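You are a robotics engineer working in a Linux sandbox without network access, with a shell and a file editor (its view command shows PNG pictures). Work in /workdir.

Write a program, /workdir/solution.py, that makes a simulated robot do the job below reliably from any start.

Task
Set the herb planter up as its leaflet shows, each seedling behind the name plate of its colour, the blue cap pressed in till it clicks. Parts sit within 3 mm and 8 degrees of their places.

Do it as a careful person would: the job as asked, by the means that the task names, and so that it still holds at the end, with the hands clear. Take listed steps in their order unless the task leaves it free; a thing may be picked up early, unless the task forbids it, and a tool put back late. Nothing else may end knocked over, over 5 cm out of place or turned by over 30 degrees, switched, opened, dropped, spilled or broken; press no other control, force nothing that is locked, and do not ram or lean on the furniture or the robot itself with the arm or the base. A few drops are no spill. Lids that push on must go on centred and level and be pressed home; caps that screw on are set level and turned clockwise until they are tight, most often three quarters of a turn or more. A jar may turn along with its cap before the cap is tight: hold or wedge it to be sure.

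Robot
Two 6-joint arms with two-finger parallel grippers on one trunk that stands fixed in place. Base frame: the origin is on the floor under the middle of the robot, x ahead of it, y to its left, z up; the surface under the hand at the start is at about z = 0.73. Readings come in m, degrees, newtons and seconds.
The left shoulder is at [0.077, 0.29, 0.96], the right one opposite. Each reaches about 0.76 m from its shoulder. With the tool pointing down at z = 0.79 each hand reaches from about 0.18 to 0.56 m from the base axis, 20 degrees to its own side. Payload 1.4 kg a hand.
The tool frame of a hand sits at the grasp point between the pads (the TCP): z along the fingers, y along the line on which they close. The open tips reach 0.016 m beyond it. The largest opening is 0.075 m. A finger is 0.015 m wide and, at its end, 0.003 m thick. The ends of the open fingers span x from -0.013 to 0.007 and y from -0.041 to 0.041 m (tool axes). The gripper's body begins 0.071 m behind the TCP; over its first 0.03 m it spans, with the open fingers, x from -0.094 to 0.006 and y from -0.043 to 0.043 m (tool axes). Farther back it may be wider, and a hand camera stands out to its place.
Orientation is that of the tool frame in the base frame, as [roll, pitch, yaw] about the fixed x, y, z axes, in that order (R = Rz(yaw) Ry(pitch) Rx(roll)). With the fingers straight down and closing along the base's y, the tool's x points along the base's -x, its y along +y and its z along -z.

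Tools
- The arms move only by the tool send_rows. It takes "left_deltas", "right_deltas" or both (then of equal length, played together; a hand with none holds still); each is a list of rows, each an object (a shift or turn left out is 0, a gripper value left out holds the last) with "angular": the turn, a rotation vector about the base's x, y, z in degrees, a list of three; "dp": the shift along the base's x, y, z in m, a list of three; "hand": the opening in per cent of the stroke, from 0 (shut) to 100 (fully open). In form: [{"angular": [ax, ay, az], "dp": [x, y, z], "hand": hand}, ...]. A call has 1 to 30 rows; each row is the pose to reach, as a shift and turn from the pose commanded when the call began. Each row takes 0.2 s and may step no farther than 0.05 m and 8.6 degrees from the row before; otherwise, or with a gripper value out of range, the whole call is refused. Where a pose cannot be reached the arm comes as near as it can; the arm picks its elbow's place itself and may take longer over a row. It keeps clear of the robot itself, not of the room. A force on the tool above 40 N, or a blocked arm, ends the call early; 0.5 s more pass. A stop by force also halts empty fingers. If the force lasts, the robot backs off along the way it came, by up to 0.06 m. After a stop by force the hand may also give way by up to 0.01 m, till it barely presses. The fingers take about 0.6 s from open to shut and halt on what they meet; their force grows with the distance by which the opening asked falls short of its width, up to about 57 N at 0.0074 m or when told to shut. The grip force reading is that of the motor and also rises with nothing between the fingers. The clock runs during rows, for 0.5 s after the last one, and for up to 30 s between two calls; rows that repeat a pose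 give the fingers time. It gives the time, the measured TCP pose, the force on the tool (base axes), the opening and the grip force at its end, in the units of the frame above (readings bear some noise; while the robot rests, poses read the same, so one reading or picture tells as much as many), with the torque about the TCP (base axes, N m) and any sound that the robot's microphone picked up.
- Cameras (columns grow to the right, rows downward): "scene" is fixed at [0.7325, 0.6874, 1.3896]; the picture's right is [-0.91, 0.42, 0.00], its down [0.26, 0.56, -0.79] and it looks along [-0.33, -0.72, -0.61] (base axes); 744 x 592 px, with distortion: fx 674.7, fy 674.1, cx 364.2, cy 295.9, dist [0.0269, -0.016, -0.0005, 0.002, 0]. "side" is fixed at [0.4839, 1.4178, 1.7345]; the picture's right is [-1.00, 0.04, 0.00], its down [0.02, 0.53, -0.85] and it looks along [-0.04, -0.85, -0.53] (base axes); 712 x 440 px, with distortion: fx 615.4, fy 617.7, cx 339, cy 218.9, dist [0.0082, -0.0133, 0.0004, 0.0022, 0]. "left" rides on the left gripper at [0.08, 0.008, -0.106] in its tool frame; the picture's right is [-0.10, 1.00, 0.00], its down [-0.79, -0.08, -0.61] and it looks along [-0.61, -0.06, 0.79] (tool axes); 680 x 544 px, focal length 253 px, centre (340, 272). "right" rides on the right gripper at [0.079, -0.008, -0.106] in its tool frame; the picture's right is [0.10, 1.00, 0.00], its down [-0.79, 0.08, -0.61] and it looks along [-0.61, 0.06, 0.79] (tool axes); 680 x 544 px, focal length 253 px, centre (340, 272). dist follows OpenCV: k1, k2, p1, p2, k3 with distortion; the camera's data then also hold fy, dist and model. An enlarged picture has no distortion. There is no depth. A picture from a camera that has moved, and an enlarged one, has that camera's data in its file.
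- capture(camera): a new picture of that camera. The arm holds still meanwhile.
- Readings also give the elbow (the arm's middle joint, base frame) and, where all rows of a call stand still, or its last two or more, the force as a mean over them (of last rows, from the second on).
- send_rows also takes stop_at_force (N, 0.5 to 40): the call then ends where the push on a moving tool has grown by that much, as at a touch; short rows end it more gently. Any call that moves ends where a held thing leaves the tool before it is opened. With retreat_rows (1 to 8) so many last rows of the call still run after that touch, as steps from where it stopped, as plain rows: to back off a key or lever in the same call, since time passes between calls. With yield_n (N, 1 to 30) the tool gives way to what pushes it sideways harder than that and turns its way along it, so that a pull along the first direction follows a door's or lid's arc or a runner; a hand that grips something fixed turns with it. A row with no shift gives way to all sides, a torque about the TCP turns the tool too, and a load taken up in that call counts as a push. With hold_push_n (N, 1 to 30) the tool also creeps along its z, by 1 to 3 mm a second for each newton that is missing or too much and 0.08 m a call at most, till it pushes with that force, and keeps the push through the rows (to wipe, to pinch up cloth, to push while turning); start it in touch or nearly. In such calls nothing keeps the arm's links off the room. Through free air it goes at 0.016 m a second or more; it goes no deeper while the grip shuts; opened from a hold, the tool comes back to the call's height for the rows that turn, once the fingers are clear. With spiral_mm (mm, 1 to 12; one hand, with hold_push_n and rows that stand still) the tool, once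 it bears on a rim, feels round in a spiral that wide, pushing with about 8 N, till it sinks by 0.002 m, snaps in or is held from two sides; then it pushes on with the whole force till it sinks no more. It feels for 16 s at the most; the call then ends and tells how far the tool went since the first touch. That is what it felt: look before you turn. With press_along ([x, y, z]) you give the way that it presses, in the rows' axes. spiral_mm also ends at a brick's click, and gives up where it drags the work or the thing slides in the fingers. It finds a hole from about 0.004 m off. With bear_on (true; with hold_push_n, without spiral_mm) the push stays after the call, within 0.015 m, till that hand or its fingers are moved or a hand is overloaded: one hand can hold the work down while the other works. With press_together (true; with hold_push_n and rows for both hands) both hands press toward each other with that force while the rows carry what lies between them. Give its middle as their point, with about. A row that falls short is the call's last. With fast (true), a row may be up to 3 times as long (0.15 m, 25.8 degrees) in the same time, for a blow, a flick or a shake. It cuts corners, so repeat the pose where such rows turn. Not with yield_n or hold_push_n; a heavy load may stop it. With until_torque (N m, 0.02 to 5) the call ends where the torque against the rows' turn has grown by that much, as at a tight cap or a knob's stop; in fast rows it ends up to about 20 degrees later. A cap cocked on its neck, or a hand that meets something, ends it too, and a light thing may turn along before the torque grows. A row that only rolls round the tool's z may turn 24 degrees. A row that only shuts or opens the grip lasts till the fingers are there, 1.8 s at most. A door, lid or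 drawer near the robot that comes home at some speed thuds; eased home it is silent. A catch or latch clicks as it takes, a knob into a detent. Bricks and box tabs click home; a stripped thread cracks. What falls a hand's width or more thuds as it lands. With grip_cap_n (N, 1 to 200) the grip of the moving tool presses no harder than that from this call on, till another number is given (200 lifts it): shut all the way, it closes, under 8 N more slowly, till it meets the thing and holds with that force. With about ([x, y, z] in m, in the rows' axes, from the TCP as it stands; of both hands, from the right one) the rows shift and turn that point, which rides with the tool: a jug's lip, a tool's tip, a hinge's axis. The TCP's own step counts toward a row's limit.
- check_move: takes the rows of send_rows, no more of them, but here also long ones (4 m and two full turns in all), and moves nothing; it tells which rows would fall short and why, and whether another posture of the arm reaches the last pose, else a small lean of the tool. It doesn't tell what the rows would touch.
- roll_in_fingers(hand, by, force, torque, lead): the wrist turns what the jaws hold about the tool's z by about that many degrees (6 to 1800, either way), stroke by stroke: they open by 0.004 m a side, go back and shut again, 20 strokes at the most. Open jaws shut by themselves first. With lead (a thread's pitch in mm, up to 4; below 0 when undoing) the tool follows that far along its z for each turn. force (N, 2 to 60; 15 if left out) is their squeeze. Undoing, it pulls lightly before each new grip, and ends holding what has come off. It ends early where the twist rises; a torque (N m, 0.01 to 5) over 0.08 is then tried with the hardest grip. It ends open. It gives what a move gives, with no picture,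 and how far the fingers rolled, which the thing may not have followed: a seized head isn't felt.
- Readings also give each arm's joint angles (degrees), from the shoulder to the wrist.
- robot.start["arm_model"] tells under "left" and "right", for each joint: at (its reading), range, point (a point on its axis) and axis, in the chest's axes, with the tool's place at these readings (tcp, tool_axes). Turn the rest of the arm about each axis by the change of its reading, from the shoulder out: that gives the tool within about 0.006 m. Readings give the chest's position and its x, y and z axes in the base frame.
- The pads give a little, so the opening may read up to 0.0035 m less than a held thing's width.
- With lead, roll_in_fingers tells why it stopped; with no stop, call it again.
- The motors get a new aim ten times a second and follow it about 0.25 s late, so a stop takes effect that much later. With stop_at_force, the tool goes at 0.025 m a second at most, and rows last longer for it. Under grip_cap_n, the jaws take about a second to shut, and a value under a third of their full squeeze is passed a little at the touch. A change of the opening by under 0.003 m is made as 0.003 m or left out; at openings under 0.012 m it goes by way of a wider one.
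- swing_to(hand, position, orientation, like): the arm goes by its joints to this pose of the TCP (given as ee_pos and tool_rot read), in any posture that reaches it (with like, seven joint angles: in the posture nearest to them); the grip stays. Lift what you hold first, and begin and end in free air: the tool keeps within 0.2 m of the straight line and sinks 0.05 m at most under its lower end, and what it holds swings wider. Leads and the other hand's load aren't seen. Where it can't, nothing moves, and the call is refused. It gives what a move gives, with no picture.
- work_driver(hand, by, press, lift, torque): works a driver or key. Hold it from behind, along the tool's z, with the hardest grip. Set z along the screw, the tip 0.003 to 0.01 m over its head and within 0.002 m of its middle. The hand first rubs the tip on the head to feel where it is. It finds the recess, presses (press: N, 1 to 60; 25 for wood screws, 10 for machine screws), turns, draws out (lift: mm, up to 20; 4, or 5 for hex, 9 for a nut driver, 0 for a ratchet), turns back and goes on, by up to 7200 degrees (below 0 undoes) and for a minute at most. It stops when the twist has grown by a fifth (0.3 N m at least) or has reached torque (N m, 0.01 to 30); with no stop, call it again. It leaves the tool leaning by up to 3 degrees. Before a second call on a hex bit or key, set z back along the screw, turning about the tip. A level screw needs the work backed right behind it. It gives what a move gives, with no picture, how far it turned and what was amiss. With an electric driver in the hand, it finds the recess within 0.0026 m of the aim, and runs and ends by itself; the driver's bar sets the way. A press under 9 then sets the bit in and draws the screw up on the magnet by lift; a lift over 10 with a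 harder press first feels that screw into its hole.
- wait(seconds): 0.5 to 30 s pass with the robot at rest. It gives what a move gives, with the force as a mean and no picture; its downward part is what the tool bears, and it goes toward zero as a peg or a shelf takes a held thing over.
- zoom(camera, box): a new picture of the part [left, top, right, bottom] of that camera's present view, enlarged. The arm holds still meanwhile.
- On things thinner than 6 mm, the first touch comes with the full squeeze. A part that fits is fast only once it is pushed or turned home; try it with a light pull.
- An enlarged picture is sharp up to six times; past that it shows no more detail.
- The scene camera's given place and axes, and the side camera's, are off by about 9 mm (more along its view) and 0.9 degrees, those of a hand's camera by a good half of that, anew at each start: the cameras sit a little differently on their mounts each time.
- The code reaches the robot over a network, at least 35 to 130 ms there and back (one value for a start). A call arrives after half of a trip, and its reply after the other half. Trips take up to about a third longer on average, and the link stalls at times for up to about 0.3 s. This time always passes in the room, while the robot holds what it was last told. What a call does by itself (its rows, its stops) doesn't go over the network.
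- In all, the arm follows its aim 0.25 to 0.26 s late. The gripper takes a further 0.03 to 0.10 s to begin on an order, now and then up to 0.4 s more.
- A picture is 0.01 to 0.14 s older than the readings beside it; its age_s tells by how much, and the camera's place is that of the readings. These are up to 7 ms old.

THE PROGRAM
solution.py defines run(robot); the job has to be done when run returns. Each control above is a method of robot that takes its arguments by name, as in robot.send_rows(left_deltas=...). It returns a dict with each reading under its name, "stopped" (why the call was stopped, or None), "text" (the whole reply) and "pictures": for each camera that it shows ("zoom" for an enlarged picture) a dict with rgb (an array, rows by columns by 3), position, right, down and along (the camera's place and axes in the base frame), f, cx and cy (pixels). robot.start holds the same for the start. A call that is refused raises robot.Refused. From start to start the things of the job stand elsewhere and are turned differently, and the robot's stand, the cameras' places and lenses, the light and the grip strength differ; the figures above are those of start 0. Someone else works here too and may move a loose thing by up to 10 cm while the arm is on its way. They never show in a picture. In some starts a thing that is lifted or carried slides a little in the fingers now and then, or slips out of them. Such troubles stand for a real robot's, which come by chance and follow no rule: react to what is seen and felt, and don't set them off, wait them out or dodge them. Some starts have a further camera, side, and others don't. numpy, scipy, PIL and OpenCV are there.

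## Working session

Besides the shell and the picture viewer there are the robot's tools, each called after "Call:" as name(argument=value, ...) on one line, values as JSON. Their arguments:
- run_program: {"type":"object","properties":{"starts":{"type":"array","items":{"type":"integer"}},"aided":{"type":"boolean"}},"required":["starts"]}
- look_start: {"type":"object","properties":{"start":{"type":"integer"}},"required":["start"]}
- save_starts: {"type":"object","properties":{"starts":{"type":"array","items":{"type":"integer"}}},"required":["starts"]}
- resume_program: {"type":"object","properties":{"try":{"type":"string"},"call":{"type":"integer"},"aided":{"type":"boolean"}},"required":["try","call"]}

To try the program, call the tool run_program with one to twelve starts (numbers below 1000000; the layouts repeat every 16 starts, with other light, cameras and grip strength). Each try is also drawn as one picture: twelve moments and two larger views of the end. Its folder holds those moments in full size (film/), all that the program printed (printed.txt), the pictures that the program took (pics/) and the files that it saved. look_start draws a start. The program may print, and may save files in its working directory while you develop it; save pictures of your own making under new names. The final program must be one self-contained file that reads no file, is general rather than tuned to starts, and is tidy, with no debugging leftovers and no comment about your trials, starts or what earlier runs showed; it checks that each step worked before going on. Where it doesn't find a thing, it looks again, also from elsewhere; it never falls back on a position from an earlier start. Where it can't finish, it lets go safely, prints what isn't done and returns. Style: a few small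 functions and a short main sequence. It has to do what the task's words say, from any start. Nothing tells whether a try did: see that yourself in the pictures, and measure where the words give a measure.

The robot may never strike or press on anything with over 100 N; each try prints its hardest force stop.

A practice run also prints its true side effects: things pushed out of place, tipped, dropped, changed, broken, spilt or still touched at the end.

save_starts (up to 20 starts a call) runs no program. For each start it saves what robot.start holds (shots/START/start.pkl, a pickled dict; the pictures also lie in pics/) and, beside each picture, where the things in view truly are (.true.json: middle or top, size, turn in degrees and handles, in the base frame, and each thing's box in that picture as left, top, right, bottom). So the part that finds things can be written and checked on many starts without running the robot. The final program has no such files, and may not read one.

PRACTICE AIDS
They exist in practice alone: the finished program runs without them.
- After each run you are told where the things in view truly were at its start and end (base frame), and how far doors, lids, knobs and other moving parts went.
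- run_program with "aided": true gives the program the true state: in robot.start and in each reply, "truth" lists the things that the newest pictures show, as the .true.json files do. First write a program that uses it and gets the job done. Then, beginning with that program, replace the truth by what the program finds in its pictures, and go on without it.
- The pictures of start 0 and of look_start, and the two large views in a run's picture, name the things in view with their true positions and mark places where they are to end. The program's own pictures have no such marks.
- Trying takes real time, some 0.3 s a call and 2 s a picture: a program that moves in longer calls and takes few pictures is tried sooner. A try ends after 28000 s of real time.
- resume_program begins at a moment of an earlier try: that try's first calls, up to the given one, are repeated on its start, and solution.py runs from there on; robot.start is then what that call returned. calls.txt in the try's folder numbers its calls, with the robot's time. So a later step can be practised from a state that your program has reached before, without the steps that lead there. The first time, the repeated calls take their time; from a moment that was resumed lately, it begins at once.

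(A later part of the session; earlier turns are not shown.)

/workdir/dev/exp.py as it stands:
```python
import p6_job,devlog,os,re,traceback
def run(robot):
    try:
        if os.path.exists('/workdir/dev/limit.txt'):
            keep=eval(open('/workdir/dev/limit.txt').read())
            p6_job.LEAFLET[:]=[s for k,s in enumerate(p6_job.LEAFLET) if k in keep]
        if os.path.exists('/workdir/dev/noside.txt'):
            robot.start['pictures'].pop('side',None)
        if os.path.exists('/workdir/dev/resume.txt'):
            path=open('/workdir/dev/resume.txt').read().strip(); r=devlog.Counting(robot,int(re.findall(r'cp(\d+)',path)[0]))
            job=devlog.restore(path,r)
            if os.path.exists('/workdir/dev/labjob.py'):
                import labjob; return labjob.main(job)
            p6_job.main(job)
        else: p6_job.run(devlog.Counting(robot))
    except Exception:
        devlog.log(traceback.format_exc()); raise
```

```bash
cd /workdir; cat dev/p6_job.py
```

```text
from p5_find import *
# ---------------------------------------------------------------- picking and placing

DOWN = [0, 0, -1]
SQUEEZE = {PLATE: 60, LID: 60, CAP: 60, STICK: 45, CUP: 15, POT: 15}  # newtons
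# Where the lid lies to draw a part nearer: with its end hole round a seedling, or on a cup with two pegs behind it.
CATCHES = {POT: [pose((-CUP_X[0], 0, 8))], CUP: [pose((99, 0, 35), turn(0, 0, spin)) for spin in (0, 180)]}
# How far a part that sits in its seat may seem to be off: sideways, in height and in degrees.
SEATED = {PLATE: (7, 2.5, 8), LID: (5, 2, 1.5), CAP: (2.5, 2.2, 6), STICK: (4, 3, 7), CUP: (3.5, 3, 7), POT: (4, 4, 7)}


def facing(T, part, hint):
    """Of the poses that the part's symmetry makes equal to T, the one nearest to the hint."""
    R = T[:3, :3].T @ hint[:3, :3]
    spin = np.degrees(np.arctan2(R[1, 0] - R[0, 1], R[0, 0] + R[1, 1]))
    return T @ pose(R=turn(0, 0, {LID: 0, PLATE: 180 * round(spin / 180)}.get(part.shape, spin)))


def misfit(part, T):
    """The shift and turn of the part from the pose T."""
    return untwist(inv(facing(T, part, part.world)) @ part.world)


def confirm(views, body, things, trouble):
    """The body has to show in a view; the lid in most, as its row of holes also fits partly where it is not."""
    count, least = (4, .75) if body.shape is LID else (1, .55)
    if showing(views, body, things, count) < least:
        raise Trouble(f"the {body.name} {trouble}")


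def squared(T):
    """Where a flat part at this pose in the tool frame ends up when the fingers close on its faces."""
    R = turn(*np.degrees(np.cross(T[:3, 1], (0, np.sign(T[1, 1]), 0))))
    return pose(R @ T[:3, 3] * (1, 0, 1), R @ T[:3, :3])


def standoff(T, opening, bodies):
    """A pose so far above this one that the hand touches nothing there, even if it arrives well off its aim."""
    poses = np.array([raised(T, dz) for dz in range(45, 80, 5)])
    return poses[clearances(puts(poses, Hand(opening).skin), bodies, 20).min(1).clip(0, 20).argmax()]


def approach(arm, part, grip, G, bodies):
    """Bring the open hand to the pose G in the part's frame, by sight. Returns whether it got there.

    The hand stops for another look just over the part, before the fingers go round it.
    """
    def offset():
        views = arm.look(part, (part.world @ G)[:3, 3])
        log("pick", len(views), showing(views, part, arm.things), np.r_[difference(part.world @ G, arm.hand.T)], arm.offset)  #dbg
        confirm(views, part, arm.things, "is not where it was")
        if norm(misfit(part, planned)[:3]) > 12:
            raise Trouble(f"the {part.name} has been moved")
        return difference(part.world @ G, arm.hand.T)[0]

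    planned = part.world
    arm.travel(standoff(planned @ G, grip.opening, bodies), bodies, opening=grip.opening)
    offset()
    for attempt, lift in enumerate((22, 0, 0, 0)):
        arm.settle(raised(part.world @ G, lift))
        off = offset()
        if norm(off) < 2.5 or attempt and off[2] > 9:
            break
    return norm(off) < min(7, grip.depth + 1)


def grasp(arm, part, grip, G, bodies):
    """Take hold of the part with the tool at the pose G in its frame."""
    planned = part.world
    if approach(arm, part, grip, G, bodies):
        arm.fingers(0, grip_cap_n=SQUEEZE[part.shape])
    if not -5 < arm.gap - grip.width < 4 or arm.gap < 1.5:
        arm.shunned.append(part.world @ G)
        raise Trouble(f"the fingers missed the {part.name}")
    part.attach(Body(np.eye(4), parent=arm.hand, slack=CLOSING * freedom(part)))
    part.T = squared(part.T) if part.shape is PLATE else part.T
    part.slack, arm.held, arm.held_gap, arm.source = np.zeros(6), part, arm.gap, planned
    view = arm.view(arm.hand.T[:3, 3], 160)
    fit([(view, part)], arm.things, (12, 7, 4, 3, 2), [part.parent])
    log("held", arm.gap, agreement([view], part, arm.things), untwist(part.parent.T))  #dbg
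    part.parent.slack = PINCH * freedom(part)


def holding(arm, T):
    """The tool pose that puts the held part at the pose T."""
    return facing(T, arm.held, arm.meant) @ inv(arm.held.world) @ arm.hand.T


def hover(arm, target, holder, bodies, within):
    """Bring the held part to the pose that target() gives, by sight."""
    arm.travel(holding(arm, raised(target(), 15)), bodies)
    for attempt in range(5):
        views = arm.look(holder, target()[:3, 3], helped=True)
        off = untwist(inv(target()) @ arm.held.world)
        log("hover", off, holder and agreement(views, holder, arm.things), np.array([100 * agreement([v], arm.held, arm.things) for v in views]).round(), untwist(arm.held.parent.T))  #dbg
        confirm(views, arm.held, arm.things, "sits askew in the fingers")
        if holder:
            confirm(views, holder, arm.things, "is not where it was")
        if attempt == 4 or norm(off[:2] / within) < 1 + attempt / 4 and abs(off[2]) < 4:
            break
        arm.settle(holding(arm, target()))


def press(arm, force, rows=6, **options):
    """Push the held part down with this force. Returns whether something was heard to click."""
    reply = arm.send([arm.hand.T] * rows, hold_push_n=force, press_along=DOWN, **options)
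    log("press", reply["stopped"], force, options, misfit(arm.held, arm.goal()) if arm.held else "", reply[arm.name + "_wrist_force"], brief(reply))  #dbg
    return any(line.startswith("heard") and ("snap" in line or "click" in line) for line in reply["text"].splitlines())


def leaning(end, inset, height, tilt):
    """A plate's pose in its seat's frame, with its corner at this end lowest, so far from its place and so high."""
    corner = pose((end * PLATE.hi[0], 0, 0))
    return corner @ pose((-end * inset, 0, height), turn(0, end * tilt, 0)) @ inv(corner)


def slot_in(arm, goal, holder, bodies):
    """A plate goes in by one corner, is moved against that end of its slot and is then let down the rest of the way.

    The corner comes down a little in front of the slot and is nudged back until it drops in.
    """
    def corner(end):
        return put(inv(goal()) @ facing(arm.held.world, arm.held, goal()), np.array([end * PLATE.hi[0], 0, 0]))

    def tool(end, *way, across=0):
        return holding(arm, goal() @ pose((0, across, 0)) @ leaning(end, *way))

    tools = np.array([tool(end, 3.5, 6, 8) for end in (1, -1)])
    unseen = np.array([1, -1]) * (goal()[:3, 0] @ tools[0, :3, 0]) < 0
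    end = (1, -1)[(pose_costs(tools, arm, arm.gap, [b for b in bodies if b is not arm.held]) + 3 * unseen).argmin()]
    front = -np.sign(goal()[:3, 1] @ holder.world[:3, 1])
    hover(arm, lambda: goal() @ pose((0, .9 * front, 0)) @ leaning(end, 3.5, 13.5, 8), holder, bodies, (2, .9))
    arm.move(raised(arm.hand.T, 4.5 - corner(end)[2]), 4)
    log("slid down", end, corner(end) * (end, front, 1), unseen[int(end < 0)])  #dbg
    for nudge in (2.5, 3.5, 4.5):
        if corner(end)[2] > 5.5 and (front * corner(end)[1] > -1 or corner(end)[2] < 7):
            arm.move(tool(end, 3.5, 4, 8, across=corner(end)[1] - front * nudge), 2)
            log("slid nudge", nudge, corner(end) * (end, front, 1))  #dbg
    if corner(end)[2] > 5.5:
        return False
    across = corner(end)[1]
    for _ in range(3):
        if end * corner(end)[0] < PLATE.hi[0] + 1:
            arm.move(tool(end, -2.5, 5, 8, across=across), 2.5)
            log("slid on", corner(end) * (end, 1, 1), corner(-end) * (end, 1, 1))  #dbg
    for _ in range(4):
        if corner(-end)[2] > 7:
            arm.move(tool(end, -3, -1, 6.5, across=across), 2.5)
            log("slid in", corner(end) * (end, 1, 1), corner(-end) * (end, 1, 1))  #dbg
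    if corner(-end)[2] > 7.5 or not lower(arm, goal):
        return False
    arm.look(holder, goal()[:3, 3], helped=True)
    log("slid seen", corner(end) * (end, front, 1), corner(-end) * (end, front, 1), untwist(arm.held.parent.T))  #dbg
    return max(corner(end)[2], corner(-end)[2]) < 5


def feel_in(arm, goal, holder, bodies):
    """A part with little play is let down lightly. The cap is then pressed until it clicks.

    If the lid or the cap stays on the rim, it feels round for its seat. The long dipstick would only lean over.
    """
    shape, depth = arm.held.shape, DEPTH[arm.held.shape]
    hover(arm, lambda: raised(goal(), depth + 4), holder, bodies, .8)
    clicked = press(arm, 4, 30 if shape is STICK else 8)
    if shape is not STICK and not clicked and misfit(arm.held, goal())[2] > depth - 4:
        clicked = press(arm, 6, spiral_mm=4)
    if misfit(arm.held, goal())[2] > min(depth - 3, 20):
        return False
    return shape is not CAP or clicked or any(press(arm, force) for force in (14, 22, 30))


def lower(arm, goal):
    """Let the held part down onto its place, or until the fingers are about to touch what is there."""
    T, fingers = holding(arm, goal()), Hand(arm.gap + 12).fingers
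    near = [b for b in arm.things if b is not arm.held]
    heights = np.arange(0, 20.)
    room = clearances(puts(np.array([raised(T, dz) for dz in heights]), fingers), near).min(1)
    T = raised(T, heights[np.argmax(room > 2)])
    loose = arm.held.shape in DROP
    for _ in range(7 if loose else 3):
        shift, spin = difference(T, arm.hand.T)
        if abs(shift[2]) > 2.5 or norm(spin) > 4 or loose and norm(shift[:2]) > .8:
            arm.move(T, 8)
            log("lowering", np.r_[difference(T, arm.hand.T)])  #dbg
    log("lower", heights[np.argmax(room > 2)], np.r_[difference(T, arm.hand.T)])  #dbg
    return arm.hand.T[2, 3] < T[2, 3] + 8


def let_go(arm, T, holder):
    """Open the fingers and draw the hand up. The part is then taken to lie at the pose T on the holder."""
    part, arm.held = arm.held, None
    arm.fingers(arm.gap + 12)
    part.T, part.parent = T, None
    part.slack = table_slack(part)
    part.attach(holder)
    arm.move(raised(arm.hand.T, 45))


def overdrawn(pull):
    """The lid goes a little farther than the part that it draws, as its catch is loose."""
    return pull + 7 * pull / norm(pull)


def drag(arm, part, catch, pull, bodies):
    """Lower the held lid to its catch on a far part, draw that along the table and lift the lid off it again."""
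    def lid(lift=0):
        return raised(part.world @ catch, lift)

    arm.meant, clear = lid(), part.shape.hi[2] - catch[2, 3] + 10
    hover(arm, lambda: lid(clear), part, bodies, 1.5)
    arm.move(holding(arm, lid()), 10)
    for _ in range(3):
        arm.creep(holding(arm, lid()))
        arm.look(part, part.world[:3, 3], helped=True)
        off = put(inv(part.world) @ arm.held.world @ inv(catch), np.zeros(3))
        log("noose", off, misfit(arm.held, lid()), untwist(arm.held.parent.T))  #dbg
        if norm(off[:2]) < 6 and off[2] < 3.5:
            arm.move(holding(arm, pose(overdrawn(pull)) @ lid(4)), 10)
            part.T, part.slack = pose(pull) @ part.T, table_slack(part, 5)
            arm.look(part, part.world[:3, 3], helped=True)
            log("pulled", misfit(arm.held, lid()), untwist(arm.held.parent.T))  #dbg
            arm.move(holding(arm, lid(4)), 5)
            log("centred", misfit(arm.held, lid()))  #dbg
            break
    arm.move(holding(arm, lid(clear + 10)), 10)
    confirm(arm.look(part, part.world[:3, 3], helped=True), part, arm.things, "is not where it was drawn to")
    log("drawn", part.T[:3, 3])  #dbg


def put_back(arm, bodies):
    """Set the held part down where it was taken from."""
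    arm.meant = arm.source
    hover(arm, lambda: raised(arm.source, 14), None, bodies, 1)
    press(arm, 3, 12)
    let_go(arm, arm.source, None)


def place(arm, T, holder, bodies, final):
    """Put the held part at the pose T, in its seat on the holder or at a rest.

    The loose seats of cups and seedlings do not centre them, so these are looked at again before they are let go.
    """
    part, seat, arm.meant = arm.held, inv(holder.world) @ T if holder else T, T
    goal = (lambda: holder.world @ seat) if holder else (lambda: seat)
    arm.goal = goal  #dbg
    if final and PLAY[part.shape] < 2:
        way_in = slot_in if part.shape is PLATE else feel_in
        if not any(way_in(arm, goal, holder, bodies) for _ in range(4)):
            raise Trouble(f"the {part.name} does not go in")
    else:
        hover(arm, lambda: raised(goal(), DEPTH[part.shape] + 5 if final else 12), holder, bodies, 1.5 if final else 4)
    for attempt in range(4):
        if not lower(arm, goal):
            raise Trouble(f"the {part.name} is caught on something")
        if not final or part.shape not in DROP:
            break
        arm.look(holder, goal()[:3, 3], helped=True)
        log("before release", misfit(part, goal()), untwist(part.parent.T))  #dbg
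        if norm(misfit(part, goal())[:2]) < 1 + attempt / 3:
            break
    let_go(arm, goal(), holder)
    part.slack = seat_slack(part.shape) if final else part.slack
    views = arm.look(part, part.world[:3, 3], helped=True)
    log("placed", np.array([100 * agreement([v], part, arm.things) for v in views]).round(), misfit(part, goal()))  #dbg
    if showing(views, part, arm.things) < .75:
        raise Trouble(f"the {part.name} does not show clearly where it was put")
    part.slack = np.minimum(part.slack, SETTLED) if final else part.slack


# ---------------------------------------------------------------- the job

CHEST = Body(np.eye(4), Block((0, -420, 806), (168, 420, 854)))
TRUNK = Body(np.eye(4), Block((0, -420, 700), (144, 420, 854)))
# Where the left hand waits and looks from, as x, y, z, heading and lean; the right one does so opposite.
LOOKOUTS = [(335, 320, 1030, -45, 36), (470, 270, 1010, -70, 30), (290, 190, 1000, -15, 30)]


class Job:
    def __init__(self, robot):
        self.kit = new_kit()
        self.steps = [[self.kit[name] for name in step] for step in LEAFLET]
        self.things, self.walls, self.troubled = [], [CHEST, TRUNK], True
        self.plan = None  # for the held part: the arm, the part's next pose, what that is on, and if it is its seat
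        self.pull = None  # the shift by which a far part is to be drawn nearer
        self.free_depth = 200  # how far behind the trough the table is known to be free
        self.arms = [Arm(robot, side, self.things) for side in ("left", "right")]
        fixed = [Eye(robot, name, self.things) for name in ("scene", "side") if name in robot.start["pictures"]]
        self.eyes = fixed + self.arms
        for eye in self.eyes:
            eye.hiders = [CHEST] + [arm.hand for arm in self.arms]
        for arm in self.arms:
            arm.helpers = [eye for eye in self.eyes if eye is not arm]
            arm.calibrate()

    def bodies(self, arm=None):
        return self.things + self.walls + [other.hand for other in self.arms if arm and other is not arm]

    def park(self, arm, lookout=LOOKOUTS[0]):
        x, y, z, heading, lean = np.array(lookout) * (1, np.sign(arm.shoulder[1]), 1, np.sign(arm.shoulder[1]), 1)
        T = pose((x, y, z), turn(0, 0, heading) @ turn(0, 180 - lean, 0))
        if norm(difference(T, arm.hand.T)[0]) > 40:
            arm.travel(T, self.bodies(arm))

    def make_room(self, arm):
        """Park the other arm. Returns what this one has to keep clear of."""
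        self.park(self.arms[arm is self.arms[0]])
        return self.bodies(arm)

    def survey(self):
        """Look over the whole table, from further places while a thing is missing."""
        for lookout, span in zip(LOOKOUTS, (850, 1100, 1400)):
            for arm in self.arms:
                self.park(arm, lookout)
            take_stock([(eye, eye.view(MIDDLE, span)) for eye in self.eyes], self.kit, self.things)
            if len(self.things) == len(self.kit):
                break
        if self.kit["trough"] in self.things:
            self.walls = [CHEST, TRUNK, self.leaflet()]

    def leaflet(self):
        """A wall that keeps the hands off the leaflet, which leans back behind all parts."""
        T = self.kit["trough"].world
        back = max(put(inv(T) @ b.world, grid(*zip(b.shape.lo, b.shape.hi)))[:, 1].max() for b in self.things)
        self.free_depth = max(self.free_depth, back + 15)
        return Body(T @ pose((0, self.free_depth, 0), turn(-35, 0, 0)), Block((-300, 0, 0), (300, 20, 400)))

    def seated(self, part):
        if part not in self.things or part.holder not in self.things or part.held:
            return False
        off = misfit(part, part.home)
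        return all(np.less((norm(off[:2]), abs(off[2]), norm(off[3:])), SEATED[part.shape]))

    def free_spots(self, reach, *gone):
        """Places on the table, among the things, with room for a cup or a seedling. The roomiest come first."""
        hull = cv2.convexHull(np.float32([b.world[:2, 3] for b in self.things]))
        spots = grid(range(230, 760, 20), range(-350, 351, 20), [TABLE])
        among = np.array([cv2.pointPolygonTest(hull, tuple(p[:2]), True) > -10 for p in spots])
        spots = spots[among & (distance(spots, self.arms) < reach)]
        others = [b for b in self.things if b not in gone]
        room = clearances(spots[:, None] + grid([0], [0], (10, 40)), others, 90)[:, 1:].min(1)
        return [spots[k] for k in np.argsort(-room) if room[k] > 48]

    def rests(self, part):
        """Free poses where the part may be put down for a new grip, each with what it then lies on."""
        trough, found = self.kit["trough"], []
        others = [b for b in self.things if b.shape not in (LID, TROUGH, PLATE)]
        for spin in (40, 65, 90, 115, 140, -40, -65, -90, -115, -140) if part.shape is LID else ():
            poses = np.array([trough.world @ pose((x, 0, RIM_Z - DEPTH[LID]), turn(0, 0, spin)) for x in (0, -55, 55)])
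            found += [(T, trough) for T in poses[clearances(puts(poses, LID.skin), others).min(1) > 16][:1]]
        for spot in self.free_spots(620, part) if part.shape in (CAP, CUP, POT) else ():
            if len(found) < 8 and all(norm(T[:3, 3] - spot) > 70 for T, _ in found):
                found.append((pose(spot), None))
        return found

    def pick_cost(self, part, T):
        """How awkward it is to take the part from the pose T once all other parts are in place."""
        seats = {}
        for b in self.kit.values():
            seats[b] = Body(b.seat, b.shape, seats[b.holder]) if b.holder and b is not part else b
        return grip_costs(part, T, self.arms, [seats.get(b, b) for b in self.bodies()])[0].min()

    def too_far(self, part):
        T = part.world
        return part.shape in CATCHES and distance(T[:3, 3], self.arms) > 680 and self.pick_cost(part, T) > 8

    def plan_drag(self, far):
        """A pose of the lid that catches a far part, a pull that brings this within reach, and the lid's grip costs."""
        def costs_at(T):
            return grip_costs(lid, T, self.arms, self.bodies())[0]

        lid, here, least, best = self.kit["lid"], far.world[:3, 3], 50, None
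        poses = np.array([pose(here, turn(0, 0, spin)) @ T for spin in range(0, 360, 12) for T in CATCHES[far.shape]])
        catching, rests = np.array([costs_at(T) for T in poses]), [(T, costs_at(T)) for T, _ in self.rests(lid)]
        pulls = [(self.pick_cost(far, pose(spot)) + norm(spot - here) / 50, spot - here)
                 for spot in self.free_spots(710, far, lid) if 30 < norm(spot - here) < 200]
        for after, pull in sorted([entry for entry in pulls if entry[0] < 11 and rests], key=lambda entry: entry[0]):
            way = np.array([pose(share * overdrawn(pull)) for share in np.linspace(0, 1, 9)])
            swept = np.hstack([puts(shift @ poses, LID.skin) for shift in way])
            fine = clearances(swept, [b for b in self.bodies() if b not in (lid, far)])[:, 1:].min(1) > 12
            fine &= (far.shape is POT) | ((poses[:, :2, 3] - here[:2]) @ pull[:2] > 92 * norm(pull))
            top = here + pull + (0, 0, RIM_Z)
            resting = np.min([costs + 1000 * (LID.dist(put(inv(T), top)) < 35) for T, costs in rests], 0)
            for T, costs in zip(poses[fine], resting + catching[fine]):
                if after + costs.min() < least:
                    costs = costs + np.max([costs_at(shift @ T) for shift in way[2::2]], 0)
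                    if after + costs.min() < least:
                        least, best = after + costs.min(), (T, pull, costs)
        return best

    def take_up(self, part):
        """Pick the part up for the move to its seat, or to a rest from where it can be taken there.

        Before the lid goes on, it is taken to any cup or seedling that is too far for the fingers.
        """
        goal, holder, onward = facing(part.home, part, part.world), part.holder, 0
        for far in filter(self.too_far, self.things if part.shape is LID and part.troubles < 5 else ()):
            if found := self.plan_drag(far):
                holder, (goal, self.pull, onward) = far, found
                log("noose for", far.name, self.pull, onward.min(), [arm.lack for arm in self.arms])  #dbg
                break
        rests = self.rests(part)
        move = next_move(part, goal, [T for T, _ in rests], self.arms, self.bodies(), onward)
        if not move:
            raise Trouble(f"the {part.name} is out of reach")
        arm, grip, G, stop, G_end = move
        log(part.name, arm.name, "final" if stop is goal else "rest", "width", grip.width, "depth", grip.depth, arm.stance(part.world @ G), arm.stance(stop @ G_end))  #dbg
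        on = holder if stop is goal else next(b for T, b in rests if T is stop)
        self.plan = arm, (inv(on.world) if on else np.eye(4)) @ stop @ G_end @ inv(G), on, stop is goal
        grasp(arm, part, grip, G, self.make_room(arm))
        arm.move(raised(arm.hand.T, 45))

    def lid_rest(self, arm):
        """The rest that suits the held lid best, in the trough's frame."""
        lid, bodies = arm.held, [b for b in self.bodies(arm) if b is not arm.held]
        rests, seating = [T for T, _ in self.rests(lid)], grip_costs(lid, lid.home, self.arms, bodies)[0]
        costs = pose_costs(np.array([holding(arm, T) for T in rests]), arm, arm.gap + 12, bodies)
        costs += [min(12, (seating + grip_costs(lid, T, self.arms, bodies)[0]).min()) for T in rests]
        return inv(lid.holder.world) @ rests[costs.argmin()]

    def carry(self, part):
        """Move the part to its seat, or a stage nearer to it."""
        for body in (part, part.holder):
            if body not in self.things:
                raise Trouble(f"the {body.name} is not to be seen")
        if not part.held:
            self.take_up(part)
        arm, T, on, final = self.plan
        if on and on.shape in CATCHES:
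            self.plan = arm, None, part.holder, False
            return drag(arm, on, T, self.pull, self.bodies(arm))
        T = self.lid_rest(arm) if T is None else T
        place(arm, on.world @ T if on else T, on, self.bodies(arm), final)

    def recover(self):
        """Get the hands clear and look at everything anew."""
        for arm in self.arms:
            if not arm.held and arm.gap < 70:
                arm.fingers(arm.gap + 12)
            if arm.hand.T[2, 3] < TABLE + 150:
                arm.move(raised(arm.hand.T, 40))
        self.survey()

    def turn_of(self, part):
        """Within a step, a held part comes first, then those that gave least trouble, and of these the easiest."""
        known = part in self.things and part.holder in self.things
        ends = [(part.world, False), (facing(part.home, part, part.world), True)] if known else []
        costs = sum(grip_costs(part, T, self.arms, self.bodies(), final)[0] for T, final in ends)
        log("turn", part.name, np.min(costs))  #dbg
        return not part.held, part.troubles // 2, not known, np.min(costs)

    def complete(self, step):
        """Seat the parts of one step, looking again where something goes wrong. Returns whether all are seated."""
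        part = step[0]
        for _ in range(12 + 3 * len(step)):
            try:
                if self.troubled:
                    self.recover()
                self.troubled = False
                if all(map(self.seated, step)):
                    break
                part = min((part for part in step if not self.seated(part)), key=self.turn_of)
                checkpoint(self, part.name)  #dbg
                self.carry(part)
            except Trouble as trouble:
                log("TROUBLE", trouble)  #dbg
                print(f"Looking again, as {trouble}.")
                self.troubled, part.troubles = True, part.troubles + 1
        return all(map(self.seated, step))

    def finish(self):
        """Put back what a hand still holds, get the hands clear and tell how things stand."""
        try:
            for arm in self.arms:
                if arm.held:
                    put_back(arm, self.bodies(arm))
            self.survey()
        except Trouble as trouble:
            print(f"No last look, as {trouble}.")
        log("end", *[f"{part.name} {misfit(part, part.home)}" for step in self.steps for part in step if part in self.things and part.holder in self.things])  #dbg
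        undone = [part.name for step in self.steps for part in step if not self.seated(part)]
        print("Not seen in place: " + ", ".join(undone) + "." if undone else "The planter is set up.")


def run(robot):
    job = Job(robot)
    main(job)  #dbg
def main(job):  #dbg
    for step in job.steps:
        if not job.complete(step):
            break
    job.finish()
```

```bash
cd /workdir; cat dev/p5_find.py; sed -n 1,255p dev/p1_shapes.py
```

```text
from p4_arm import *
# ---------------------------------------------------------------- finding things on the table

HERBS = {"basil": "purple", "chives": "green", "thyme": "yellow"}
LEAFLET = [[f"{herb} plate" for herb in HERBS], ["lid"], ["cap"], ["dipstick"], ["cup 1", "cup 2", "cup 3"],
           [f"{herb} seedling" for herb in HERBS]]
# For each kind of part: how deep it goes into its seat and its play there.
DEPTH = {PLATE: 10, LID: 7.2, CAP: 6.7, STICK: 52, CUP: 35.8, POT: 39.5}
PLAY = {PLATE: .6, LID: 1, CAP: .3, STICK: .7, CUP: 2, POT: 2.3}
CUP_RIM_Z = LID_Z[1] + CUP.top - DEPTH[CUP]
SETTLED = np.array([1, 1, .5, .5, .5, 1])  # the slack of a part that has been seen in its seat
MIDDLE = np.array([470, 0, 750.])


class Thing(Body):
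    """A thing of the kit. A part has a holder that it goes on, and its seat's mouth there."""

    def __init__(self, name, shape, colour, holder=None, mouth=None):
        super().__init__(None, shape, name=name, colour=colour)
        self.holder, self.seat, self.troubles = holder, holder and raised(pose(mouth), -DEPTH[shape]), 0

    @property
    def home(self):
        return self.holder.world @ self.seat

    @property
    def unsteady(self):
        """A cup or seedling that gave trouble and is not in its seat may have fallen over."""
        return self.troubles > 0 and self.shape in (CUP, POT) and not self.parent


def new_kit():
    """The things by name, in the order in which they are looked for."""
    trough = Thing("trough", TROUGH, "cream")
    lid = Thing("lid", LID, "wood", trough, (0, 0, RIM_Z))
    cups = [Thing(f"cup {k + 1}", CUP, "black", lid, (x, 0, LID_Z[1])) for k, x in enumerate(CUP_X)]
    pots = [Thing(f"{herb} seedling", POT, HERBS[herb], lid, (x, 0, CUP_RIM_Z)) for herb, x in zip(HERBS, CUP_X)]
    plates = [Thing(f"{herb} plate", PLATE, HERBS[herb], trough, (x, SLOT_Y, SLOT_Z)) for herb, x in zip(HERBS, CUP_X)]
    things = [trough, lid, Thing("rack", RACK, "wood"), Thing("cap", CAP, "blue", lid, (CAP_X, 0, LID_Z[1])),
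              Thing("dipstick", STICK, "red", lid, (STICK_X, 0, LID_Z[1])), Thing("dipstick block", STAND, "wood")]
    return {thing.name: thing for thing in things + cups + pots + plates}


def table_slack(body, shift=2):
    """The slack, in its own axes, that lets the body slide and turn on the table."""
    R, shape = body.world[:3, :3], body.shape
    spin = np.abs(R[2]) * (1, 1, not isinstance(shape, Lathe)) * 70 / norm(shape.hi[:2] + 40)
    return shift * np.r_[norm(R[:2].T), spin].round(2)


def seat_slack(shape):
    return np.array([1.5, .6, 3, 3, 7, 1] if shape is PLATE else [PLAY[shape]] * 2 + [3, 3, 3, 1])


def places(body, kit, known, fallen):
    """Where such a thing can stand or lie: rough poses, each with the shifts to try from it and their step."""
    rack, stick = kit["rack"], kit["dipstick"]
    if body.shape is PLATE:
        return [(raised(rack.world, 6), grid(range(-90, 91, 4), [0], [0]) @ rack.world[:3, :3].T, 4)] * (rack in known)
    if body.shape is STAND:
        return [(pose((*stick.world[:2, 3], TABLE), turn(0, 0, spin)), np.zeros((1, 3)), 4)
                for spin in range(0, 90, 10)] * (stick in known)
    spins, step = (360, 6) if fallen else {TROUGH: (360, 9), LID: (360, 9), RACK: (180, 9)}.get(body.shape, (1, 4.5))
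    shifts, T = grid(*[np.arange(-90, 90, step)] * 2, [0]), body.shape.fallen() if fallen else np.eye(4)
    middles = list(grid(range(220, 761, 180), range(-360, 361, 180), [TABLE + 6 * (body.shape is STICK)]))
    middles += [body.home[:3, 3]] if body.shape is LID and body.T is not None and body.holder in known else []
    return [(pose(middle, turn(0, 0, spin)) @ T, shifts, step)
            for middle in middles for spin in range(0, spins, 15 if fallen else 8)]


def scan(views, body, places, known):
    """The likeliest poses of the thing, from a coarse look at every place."""
    found = []
    for body.T, shifts, step in places:
        scores = []
        for view in views:
            back = inv(view.camera.world)
            Q, kinds = marks(view, body, None, 60)
            level = int(np.clip(np.log2(step * view.f / norm(put(back, body.T[:3, 3]))) - .5, 0, 4))
            evidence = view.evidence((Q + (shifts @ back[:3, :3].T)[:, None]).astype(np.float32), kinds, level)
            scores.append(np.sqrt(evidence[:, kinds < 8].mean(1) * (evidence[:, kinds >= 8].mean(1) + .02)))
        score = np.mean(scores, 0)
        found += [(score[k], pose(shifts[k]) @ body.T) for k in np.argsort(-score)[:3000 // len(places)]]
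    picked = []
    for _, T in sorted(found, key=lambda entry: -entry[0]):
        if len(picked) < 8 and all(norm(T[:3, 3] - U[:3, 3]) > 25 or T[:3, 1] @ U[:3, 1] < .9 for U in picked):
            picked += [] if taken(body, T, known) else [T]
    return picked


def rate(views, body, others):
    """The thing's certainty when each camera may give a little."""
    pairs = [(view, body) for view in views]
    with keeping(pairs):
        fit(pairs, others, (3, 2))
        return certainty(views, body, others)


def taken(body, T, known):
    """Whether the middle of the thing, at the pose T, would lie within another one."""
    middle = put(T, (body.shape.lo + body.shape.hi) / 2)
    return any(box_dist(put(inv(b.world), middle), b.shape.lo, b.shape.hi) < 4
               for b in known if b.shape is not STICK and body not in b.chain())


def in_seat(views, part, known):
    """Whether the part shows at its seat. It is then left there, in the pose that fits best."""
    part.T, part.parent, part.slack = part.seat, part.holder, seat_slack(part.shape)
    refind(views, part, part, part.slack, known)
    part.slack = np.minimum(part.slack, SETTLED)
    log("seat", part.name, rate(views, part, known))  #dbg
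    return rate(views, part, known) > .8


def find(views, body, kit, known):
    """Look for a thing at its seat and all over the table, and add it to the known ones if it is there."""
    if body.T is not None and body.holder in known and in_seat(views, body, known):
        return known.append(body)
    least = {POT: .84, TROUGH: .95}.get(body.shape, .7)  # a jar is much like a pot, the leaflet's foot like a trough
    best, body.parent = (least, None), None
    tried = []  #dbg
    ways = (False, True) if body.unsteady else (False,)
    for body.T in (T for fallen in ways for T in scan(views, body, places(body, kit, known, fallen), known)):
        body.slack = table_slack(body, 6)
        search([(view, body) for view in views], body, known)
        sure = rate(views, body, known)
        tried.append(f"{sure:.2f}@{body.T[0, 3]:.0f},{body.T[1, 3]:.0f}")  #dbg
        if sure > best[0] and not taken(body, body.T, known):
            best = sure, body.T
        if best[0] > max(.9, least + .1):
            break
    log("find", body.name, len(views), best[0], *tried)  #dbg
    if best[1] is not None:
        body.T = best[1]
        body.slack = table_slack(body)
        known.append(body)


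def adjust(views, known, anchors, shift=None):
    """Fit the cameras and all known things together. With a shift, things may move that far on the table."""
    slacks = {body: body.slack for body in known}
    for body in known:
        body.slack = table_slack(body, shift) if shift else body.slack
    fit([(view, b) for view in views for b in known if not b.held], known, (4, 3, 3, 2, 2), anchors=anchors)
    for body, slack in slacks.items():
        body.slack = slack


def take_stock(sights, kit, known):
    """Bring the known things up to date from one new view of each eye."""
    first, anchors, views = not known, {eye.mover: eye.mover.T for eye, _ in sights}, []
    for eye, view in sights:
        if not known or eye.doubt <= 2 or eye.register(view, 1 + first):
            views.append(view)
            adjust(views, known, anchors, 40 * first)
        for body in kit.values():
            if first and len(known) < 6 and body not in known and body.shape is not TROUGH:  # too faint for one view
                find(views, body, kit, known)
                adjust(views, known, anchors, 40)
    for body in [b for b in kit.values() if not b.held]:
        if body in known and not any(b.name and b not in known for b in body.chain()):
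            # Long things, and ones that have fallen over, also fit partly where they are not.
            least = .8 if body.shape in (TROUGH, LID) or body.unsteady else .6
            if certainty(views, body, known) < least + .1:
                refind(views, body, body, 2 * body.slack + np.array([0, 0, 3, 0, 2, 0]) * (body.shape is LID), known)
            if not certainty(views, body, known) < least:
                continue
        if body in known:
            log("lost", body.name, certainty(views, body, known))  #dbg
            known.remove(body)
            body.troubles += 1
        find(views, body, kit, known)
    adjust(views, known, anchors, 10 * first)
    for eye, view in sights:
        if view in views and known:
            eye.trust()
    snap(eye, views)  #dbg
import itertools
from contextlib import contextmanager

import cv2
import numpy as np
from scipy.spatial.transform import Rotation

# ---------------------------------------------------------------- geometry (mm and degrees)

TABLE = 730.0


def pose(p=(0, 0, 0), R=np.eye(3)):
    T = np.eye(4)
    T[:3, :3], T[:3, 3] = R, p
    return T


def turn(*v):
    """Rotation matrix of a rotation vector."""
    return cv2.Rodrigues(np.radians(np.array(v, float)))[0]


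def angles(R):
    """Rotation vector of a rotation matrix."""
    return Rotation.from_matrix(R[:3, :3]).as_rotvec(degrees=True)


def twist(x):
    return pose(x[:3], turn(*x[3:]))


def untwist(T):
    return np.r_[T[:3, 3], angles(T)]


def inv(T):
    return pose(-T[:3, :3].T @ T[:3, 3], T[:3, :3].T)


def put(T, P):
    return P @ T[:3, :3].T + T[:3, 3]


def raised(T, dz):
    return pose((0, 0, dz)) @ T


def norm(v):
    return np.linalg.norm(v, axis=-1)


def grid(*axes):
    return np.array(list(itertools.product(*axes)), float)


def box_dist(P, lo, hi):
    q = np.maximum(np.array(lo, float) - P, P - np.array(hi, float))
    deepest = np.maximum(np.maximum(q[..., 0], q[..., 1]), q[..., 2])
    return norm(np.maximum(q, 0)) + np.minimum(deepest, 0)


def line(a, b, n):
    """n edge samples, each a point and its direction."""
    a, b = np.array(a, float), np.array(b, float)
    return np.hstack([a + (np.arange(n)[:, None] + .5) / n * (b - a), np.tile((b - a) / norm(b - a), (n, 1))])


def ring(r, z, x=0, n=28):
    a = np.arange(n) * 2 * np.pi / n
    return np.stack([x + r * np.cos(a), r * np.sin(a), z + 0 * a, -np.sin(a), np.cos(a), 0 * a], 1)


def rectangle(x0, x1, y0, y1, z, nx, ny, cut):
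    return np.vstack([line((x0 + cut, y, z), (x1 - cut, y, z), nx) for y in (y0, y1)]
                     + [line((x, y0 + cut, z), (x, y1 - cut, z), ny) for x in (x0, x1)])


def box_edges(lo, hi, n):
    return np.vstack([rectangle(lo[0], hi[0], lo[1], hi[1], z, n[0], n[1], .5) for z in (lo[2], hi[2])]
                     + [line((x, y, lo[2]), (x, y, hi[2]), n[2]) for x in (lo[0], hi[0]) for y in (lo[1], hi[1])])


def box_skin(lo, hi, step):
    P = grid(*[np.linspace(a, b, int(np.ceil((b - a) / step)) + 1) for a, b in zip(lo, hi)])
    return P[box_dist(P, lo, hi) > -1e-6]


# ---------------------------------------------------------------- the shapes of the kit
# A shape has bounds (lo, hi), a distance function, the edges seen from an eye and skin points.

CUP_X, CAP_X, STICK_X, SLOT_Y = (-92, -28, 36), 86, 116, -54
FLOOR_Z, SLOT_Z, RIM_Z, LID_Z = 8, 18, 62, (7.8, 16)


class Block:
    def __init__(self, lo, hi, samples=(10, 4, 6)):
        self.lo, self.hi = np.array(lo, float), np.array(hi, float)
        self.lines, self.skin = box_edges(lo, hi, samples), box_skin(lo, hi, 8)
        self.painted = grid(*[np.linspace(a, b, 7)[1:-1] for a, b in zip(lo[:2], hi[:2])], hi[2:])

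    def dist(self, P):
        return box_dist(P, self.lo, self.hi)

    def edges(self, eye):
        return self.lines


class Lid(Block):
    HOLES = [(x, 21) for x in CUP_X] + [(CAP_X, 10.25), (STICK_X, 4.45)]

    def __init__(self):
        super().__init__((-135, -29, LID_Z[0]), (135, 29, LID_Z[1]), (26, 8, 2))
        self.lines = np.vstack([self.lines] + [ring(r, z, x, 24) for x, r in self.HOLES for z in LID_Z])
        top = grid(np.arange(-131, 132, 9), (-25, -13, 0, 13, 25), [LID_Z[1]])
        self.painted = top[self.dist(top - (0, 0, 4)) < -2]

    def dist(self, P):
        holes = [r - np.hypot(P[..., 0] - x, P[..., 1]) for x, r in self.HOLES]
        return np.max([super().dist(P)] + holes, 0)


class Rack(Block):
    def __init__(self):
        super().__init__((-110, -20, 0), (110, 20, 16))
        self.lines = np.vstack([box_edges((-110, -20, 0), (110, 20, 6), (12, 4, 1))]
                               + [box_edges((-110, y, 6), (110, y + 9.2, 16), (12, 2, 2)) for y in (-11.9, 2.7)])
        self.painted = np.vstack([grid(range(-100, 101, 10), (-y, y), [z]) for y, z in ((7, 16), (16, 6))])

    def dist(self, P):
        folded = np.concatenate([np.abs(P[..., :2]), P[..., 2:]], -1)
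        return np.minimum(box_dist(P, (-110, -20, 0), (110, 20, 6)), box_dist(folded, (-110, 2.7, 0), (110, 11.9, 16)))


class Trough:
    """Its origin lies under the middle of the tub; x runs to the right and y to the back."""
    lo, hi = np.array([-140., -66, 0]), np.array([140., 38, RIM_Z])
    sharp = np.vstack([rectangle(-135, 135, -28, 28, FLOOR_Z, 20, 6, 6)]
                      + [rectangle(x - 26.6, x + 26.6, SLOT_Y - 6.8, SLOT_Y + 6.8, FLOOR_Z, 5, 3, .7) for x in CUP_X]
                      + [rectangle(x + s * 22.6, x + s * 26.6, SLOT_Y - 2.6, SLOT_Y + 2.6, SLOT_Z, 1, 4, 0)
                         for x in CUP_X for s in (-1, 1)])
    rounded = [(1.8, rectangle(-133, 133, -26.3, 26.3, RIM_Z - 1.8, 22, 10, 5)),
               (1.6, rectangle(-138.2, 138.2, -64.4, 36.5, FLOOR_Z - 1.6, 20, 12, 3)),
               (2, np.vstack([line((x, y, 12), (x, y, 57), 6) for x in (-132.3, 132.3) for y in (-25.5, 25.5)])),
               (.8, np.vstack([line((x - 21, SLOT_Y + y, SLOT_Z - .8), (x + 21, SLOT_Y + y, SLOT_Z - .8), 6)
                               for x in CUP_X for y in (-6, -3.4, 3.4, 6)]))]
    painted = np.vstack([grid(range(-120, 121, 20), (-28, -24.5, 24.5, 28), (25, 48)),
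                         grid(range(-120, 121, 20), (-38, 0), [FLOOR_Z])])

    def dist(self, P):
        tub = np.maximum(box_dist(P, (-132.8, -25.8, 0), (132.8, 25.8, RIM_Z - 2.3)) - 2,
                         -box_dist(P, (-131.5, -24.8, FLOOR_Z), (131.5, 24.8, 200)))
        Q = P - (0, SLOT_Y, 0)
        Q[..., 0] -= CUP_X[1] + 64 * np.clip(np.round((Q[..., 0] - CUP_X[1]) / 64), -1, 1)
        slots = np.maximum(box_dist(Q, (-26.6, -6.6, 0), (26.6, 6.6, SLOT_Z - .2)),
                           -box_dist(Q, (-22.6, -2.7, FLOOR_Z), (22.6, 2.7, 200)))
        return np.min([tub, slots, box_dist(P, (-138, -64, 2), (138, 36, FLOOR_Z - 2)) - 2], 0)

    def edges(self, eye):
        found = [self.sharp]
        for radius, cores in self.rounded:
            side = np.cross(cores[:, 3:], eye - cores[:, :3])
            side = np.pad(radius * side / norm(side)[:, None], ((0, 0), (0, 3)))
            found += [cores + side, cores - side]
        return np.vstack(found)


class Lathe:
    """A round part, from its profile of (radius, height) and the rings that show as edges."""

    def __init__(self, profile, rings, bore=None, plant=None, painted_from=0):
        self.profile, self.bore, self.plant = np.array(profile, float), bore, plant
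        r, self.top = self.profile[:, 0].max(), profile[-1][1]
        self.lo, self.hi = np.array([-r, -r, 0]), np.array([r, r, plant or self.top])
        self.lines = np.vstack([ring(*c) for c in rings])
        heights = np.linspace(0, self.top, int(self.top / 5) + 2)
        self.skin = np.vstack([ring(self.radius(z), z, n=14)[:, :3] for z in heights]
                              + [ring(r / 2, self.top, n=6)[:, :3]] * (not plant))
        self.painted = self.skin[self.skin[:, 2] >= painted_from]

    def radius(self, z):
        return np.interp(z, self.profile[:, 1], self.profile[:, 0])

    def fallen(self):
        """Its pose on the table when it lies on its side."""
        slant = np.arctan2(*(self.profile[1:] - self.profile[0]).T).max()
        return pose((0, 0, self.profile[0, 0] * np.cos(slant)), turn(0, 90 - np.degrees(slant), 0))

    def dist(self, P):
        r, z = np.hypot(P[..., 0], P[..., 1]), P[..., 2]
        d = np.maximum(r - self.radius(z), np.maximum(-z, z - self.top))
        if self.bore:
            d = np.maximum(d, np.minimum(self.bore - r, z - 3))
        if self.plant:
            d = np.minimum(d, np.maximum(r - 13, np.maximum(self.top - z, z - self.plant)))
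        return d

    def edges(self, eye):
        found, bearing = [self.lines], np.arctan2(eye[1], eye[0])
        for (r0, z0), (r1, z1) in zip(self.profile, self.profile[1:]):
            if z1 - z0 > 3:
                half = np.arccos(np.clip((r0 + (r1 - r0) / (z1 - z0) * (eye[2] - z0)) / max(norm(eye[:2]), 1), -1, 1))
                found += [line((r0 * np.cos(a), r0 * np.sin(a), z0), (r1 * np.cos(a), r1 * np.sin(a), z1),
                               int((z1 - z0) / 2.5) + 2) for a in (bearing - half, bearing + half)]
        return np.vstack(found)


# A finger's sections: where along the tool, how far back it reaches and how thick it is.
FINGER = [(15.5, -4, 3), (8, -11, 3.7), (0, -19, 5.1), (-10, -30, 6.9), (-20, -41, 10), (-32, -54, 15), (-45, -67, 21),
          (-57, -80, 25)]


class Hand:
    """Fingers, gripper body and wrist in the tool frame, at a given opening."""
    lo, hi = np.array([-100., -65, -190]), np.array([10., 65, 16])

    bulk = np.vstack([grid(np.linspace(-94, 7, 9), np.linspace(-45, 45, 8), [-68]),
                      *[rectangle(-94, 7, -45, 45, z, 16, 14, 0)[:, :3] for z in (-68, -84, -100)],
                      line((7, 0, -115), (70, 0, -115), 10)[:, :3],
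                      put(pose((87, 0, -116), turn(0, -37.6, 0)), box_skin((-12, -20, -12), (12, 20, 12), 7)),
                      *[ring(36, z, -44, 10)[:, :3] for z in (-125, -160, -200)]])

    def __init__(self, gap):
        self.half = gap / 2
        self.fingers = np.array([(x, s * (self.half + y), z) for s in (-1, 1) for z, back, thick in FINGER
                                 for x in np.linspace(back, 7, 3 + int(-back / 18)) for y in (0, thick)])
        self.skin = np.vstack([self.fingers, self.bulk])

    def dist(self, P):
        x, y, z = P[..., 0], np.abs(P[..., 1]) - self.half, P[..., 2]
        finger = np.max([x - 6.5, np.interp(z, (-65, -45, -20, 0, 13), (-94, -46.4, -28.8, -15.9, -4.2)) - x,
                         -y, y - np.interp(z, (-55, -14, 13), (24.8, 7.6, 2.7)), z - 13.1, -75 - z], 0)
        wrist = np.maximum(np.hypot(x + 44, P[..., 1]) - 31, np.abs(z + 140) - 50)
        return np.min([finger, wrist, box_dist(P, (-94, -46, -100), (7, 46, -61))], 0)

    def edges(self, eye):
        found = []
        for s in (-1, 1):
            outer = [(6.5, s * (self.half + t), z) for t, z in ((0, 13.1), (2.7, 13.1), (7.55, -14), (21, -46))]
            inner = [(x, s * self.half, z) for x, z in ((6.5, 13.1), (-4.2, 13.1), (-15.9, 0), (-28.8, -20))]
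            found += [line(a, b, int(norm(np.subtract(a, b)) / 2.2) + 1)
                      for path in (outer, inner) for a, b in zip(path, path[1:])]
        return np.vstack(found)


TROUGH, LID, RACK = Trough(), Lid(), Rack()
PLATE = Block((-22, -2, 0), (22, 2, 36), (10, 4, 8))
STAND = Block((-20, -20, 0), (20, 20, 28), (6, 6, 5))
CUP = Lathe([(16.2, 0), (19, 20), (19.3, 36.3), (25.5, 36.31), (25.5, 44)],
            [(16.2, 0), (25.5, 36.3), (25.5, 44), (18.9, 44)], bore=17.5)
POT = Lathe([(13, 0), (16.25, 39), (16.25, 54)], [(13, 0), (14.9, 54)], plant=85)
CAP = Lathe([(9.3, 0), (9.9, 1.5), (9.9, 8), (13.4, 8.01), (13.4, 18.8), (12.3, 20)],
            [(9.3, 0), (13.4, 8), (13.4, 18.8), (12.3, 20)])
STICK = Lathe([(4, 0), (4, 53.8), (8, 53.81), (8, 66.5), (6.5, 68)], [(8, 53.8), (8, 66.5), (6.5, 68)],
              painted_from=54)
```

```bash
cd /workdir; ls runs/074_start347 | head; cat runs/074_start347/printed.txt | head -40; sed -n 505,560p runs/074_start347/calls.txt | cut -c1-260
```

```text
calls.txt
film
film.png
pics
printed.txt
solution.py
Looking again, as the cup 3 is not where it was.
Looking again, as the arm did not get where it was sent.
Looking again, as the arm did not get where it was sent.
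Looking again, as the arm did not get where it was sent.
Looking again, as the arm did not get where it was sent.
Looking again, as the arm did not get where it was sent.
Looking again, as the arm did not get where it was sent.
Looking again, as the arm did not get where it was sent.
Looking again, as the arm did not get where it was sent.
Looking again, as the arm did not get where it was sent.
Looking again, as the arm did not get where it was sent.
Looking again, as the arm did not get where it was sent.
Looking again, as the arm did not get where it was sent.
Looking again, as the arm did not get where it was sent.
Looking again, as the arm did not get where it was sent.
Looking again, as the arm did not get where it was sent.
Looking again, as the arm did not get where it was sent.
Looking again, as the arm did not get where it was sent.
Looking again, as the arm did not get where it was sent.
Not seen in place: cup 3, basil seedling, chives seedling, thyme seedling.
505 529.5 s zoom
506 532.5 s send_rows
507 533.6 s wait
508 533.7 s capture
509 533.7 s zoom
510 534.2 s capture
511 534.3 s zoom
512 534.4 s zoom
513 534.4 s zoom
514 534.5 s zoom
515 537.3 s send_rows
516 538.5 s send_rows
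517 541.6 s send_rows
518 541.7 s zoom
519 541.8 s zoom
520 542.8 s wait
521 542.9 s zoom
522 543.9 s wait
523 544.0 s zoom
524 554.0 s send_rows
525 555.8 s send_rows
526 557.0 s send_rows
527 560.4 s send_rows
528 560.4 s zoom
529 560.5 s zoom
530 561.6 s wait
531 562.6 s wait
532 562.7 s zoom
533 563.8 s wait
534 563.9 s zoom
535 572.6 s send_rows
536 574.4 s send_rows
537 575.8 s send_rows
538 579.1 s send_rows
539 579.2 s zoom
540 579.3 s zoom
541 580.3 s wait
542 581.4 s wait
543 581.4 s zoom
544 582.5 s wait
545 582.5 s zoom
546 590.9 s send_rows
547 592.6 s send_rows
548 596.0 s send_rows
549 596.0 s zoom
550 596.2 s zoom
551 597.2 s wait
552 598.3 s wait
553 598.3 s zoom
554 598.4 s zoom
555 605.5 s send_rows
556 607.2 s send_rows
557 610.6 s send_rows
558 610.7 s zoom
559 610.8 s zoom
560 611.8 s wait
```

```bash
cd /workdir; cat runs/074_start348/printed.txt | head -40; sed -n 380,410p runs/074_start348/calls.txt | cut -c1-260; cat tmp/stub.py; cat dev/devlog.py; cat tmp/build.py
```

```text
Looking again, as the arm did not get where it was sent.
Looking again, as the cup 1 is not where it was.
The planter is set up.
380 438.5 s zoom
381 438.6 s zoom
382 438.8 s zoom
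383 438.9 s zoom
384 442.2 s send_rows
385 443.4 s send_rows
386 445.2 s send_rows
387 446.3 s wait
388 447.4 s wait
389 447.4 s capture
390 447.5 s zoom
391 447.6 s zoom
392 447.8 s zoom
393 447.9 s zoom
394 453.5 s send_rows
395 457.8 s send_rows
396 458.8 s wait
397 459.9 s wait
398 460.0 s capture
399 460.1 s zoom
400 463.0 s send_rows
401 464.1 s wait
402 465.2 s wait
403 465.5 s capture
404 465.6 s zoom
405 468.4 s send_rows
406 469.5 s wait
407 469.6 s capture
408 469.7 s zoom
409 472.4 s send_rows
410 473.5 s wait
import sys
sys.path.insert(0,'/workdir/dev')
from exp import run
import sys,numpy as np,cv2,time
np.set_printoptions(suppress=True,precision=1,linewidth=200)
_N=[0]; _F=[None]; T0=time.time()
def fmt(v): return f'{v:.2f}' if isinstance(v,(float,np.floating)) else str(v)
def log(*a,quiet=False):
    if quiet: return
    if _F[0] is None: _F[0]=open('log.txt','w')
    print(f'[{_N[0]} {time.time()-T0:.0f}s]',*map(fmt,a),file=_F[0],flush=True)
def brief(r):
    keep=[l for l in r['text'].split('\n') if not any(k in l for k in ('_ee_pos','_tool_rot','joint angles','_elbow','chest','_torque','clock','finger_gap','grasp_force','wrist_force','mean force','joints allow','stops so far'))]
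    return ' | '.join(keep)[:300]
def odd(r,options):
    if 'hold_push_n' not in options and (r['stopped'] or brief(r)): log('  !',r['stopped'],brief(r),[k for k in r if 'sound' in k])
def snap(arm,views):
    import dbg
    _N[0]+=1; versus(arm)
    cv2.imwrite(f'o{_N[0]:03d}.jpg',montage([dbg.draw(v,arm.things,others=arm.things) for v in views]))
def montage(ims):
    ims=[cv2.copyMakeBorder(i[:544,:700],0,max(0,544-i.shape[0]),0,max(0,700-i.shape[1]),0) for i in ims]
    if len(ims)>4: ims=ims[1:]
    if len(ims)==3: ims.append(ims[0]*0)
    return np.hstack(ims) if len(ims)<3 else np.vstack([np.hstack(ims[:2]),np.hstack(ims[2:4])])
import pickle
_TRUTH=[]
def versus(arm):
    T=[t for l in _TRUTH[-6:] for t in (l if isinstance(l,list) else l.get('things',[]))][::-1]; out={}
    for b in arm.things:
        c=b.world[:3,3]+b.world[:3,:3]@((b.shape.lo+b.shape.hi)/2); key=b.name.split()[0] if 'cup' in b.name else b.name.replace(' plate',' name plate')
        m=[t for t in T if key in t['name'] and np.linalg.norm(np.array(t['centre'])*1000-c)<20]
        if m: out[b.name]=(c,np.array(m[0]['centre'])*1000,m[0].get('tilt'))
    if out:
        with open('versus.pkl','ab') as f: pickle.dump((_N[0],arm.name,getattr(arm,'held',None) and arm.held.name,arm.mover.world,out),f)
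    _TRUTH.clear()
class Counting:
    def __init__(self,robot,n=0): self._r,self.n,self.start,self.Refused=robot,n,robot.start,robot.Refused
    def __getattr__(self,k):
        f=getattr(self._r,k)
        def g(**kw):
            self.n+=1; r=f(**kw)
            if r.get('truth'): _TRUTH.append(r['truth'])
            return r
        return g
def _shared():
    import p1_shapes as p
    return {k:getattr(p,k) for k in 'TROUGH LID RACK PLATE STAND CUP POT CAP STICK'.split()}
def checkpoint(job,name):
    r=job.arms[0].robot; sh={id(v):k for k,v in _shared().items()}; sh[id(r)]='robot'
    if getattr(checkpoint,'n',None)==r.n: return
    checkpoint.n=r.n
    class P(pickle.Pickler):
        def persistent_id(self,o): return sh.get(id(o))
    for e in job.eyes: e.goal=None; e.wide.pyramid=[]; e.wide.soft=None; e.wide.rgb=None
    with open(f'cp{r.n}.pkl','wb') as f: P(f).dump(job)
    log('--- call',r.n,name)
def restore(path,robot):
    sh=_shared(); sh['robot']=robot
    class U(pickle.Unpickler):
        def persistent_load(self,k): return sh[k]
    return U(open(path,'rb')).load()
_D=[0]
def dump(tag,arm,views):
    import os,copy
    if not os.path.exists('/workdir/dev/dump.txt'): return
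    _D[0]+=1; sh={id(v):k for k,v in _shared().items()}; vs=[]
    for v in views: w=copy.copy(v); w.pyramid=[]; w.soft=None; vs.append(w)
    class P(pickle.Pickler):
        def persistent_id(self,o): return sh.get(id(o))
    with open(f'd{_N[0]+1:03d}_{_D[0]}_{tag}.pkl','wb') as f: P(f).dump((vs,arm.things,arm.hand,arm.camera,arm.held))
def undump(path):
    r=restore(path,None)
    for v in r[0]: v.soft=cv2.GaussianBlur(v.rgb.astype(np.float32),(0,0),.8)+25
    return r
import re,sys
out=[]
for f in 'p1_shapes p2_fit p3_reach p4_arm p5_find p6_job'.split():
    L=[l for l in open(f'/workdir/dev/{f}.py').read().split('\n') if not l.rstrip().endswith('#dbg') and not re.match(r'from p\d_',l)]
    out.append('\n'.join(L).strip('\n'))
head=open('/workdir/dev/head.txt').read()
open(sys.argv[1] if len(sys.argv)>1 else '/workdir/solution.py','w').write(head+'\n\n\n'.join(out)+'\n')
```

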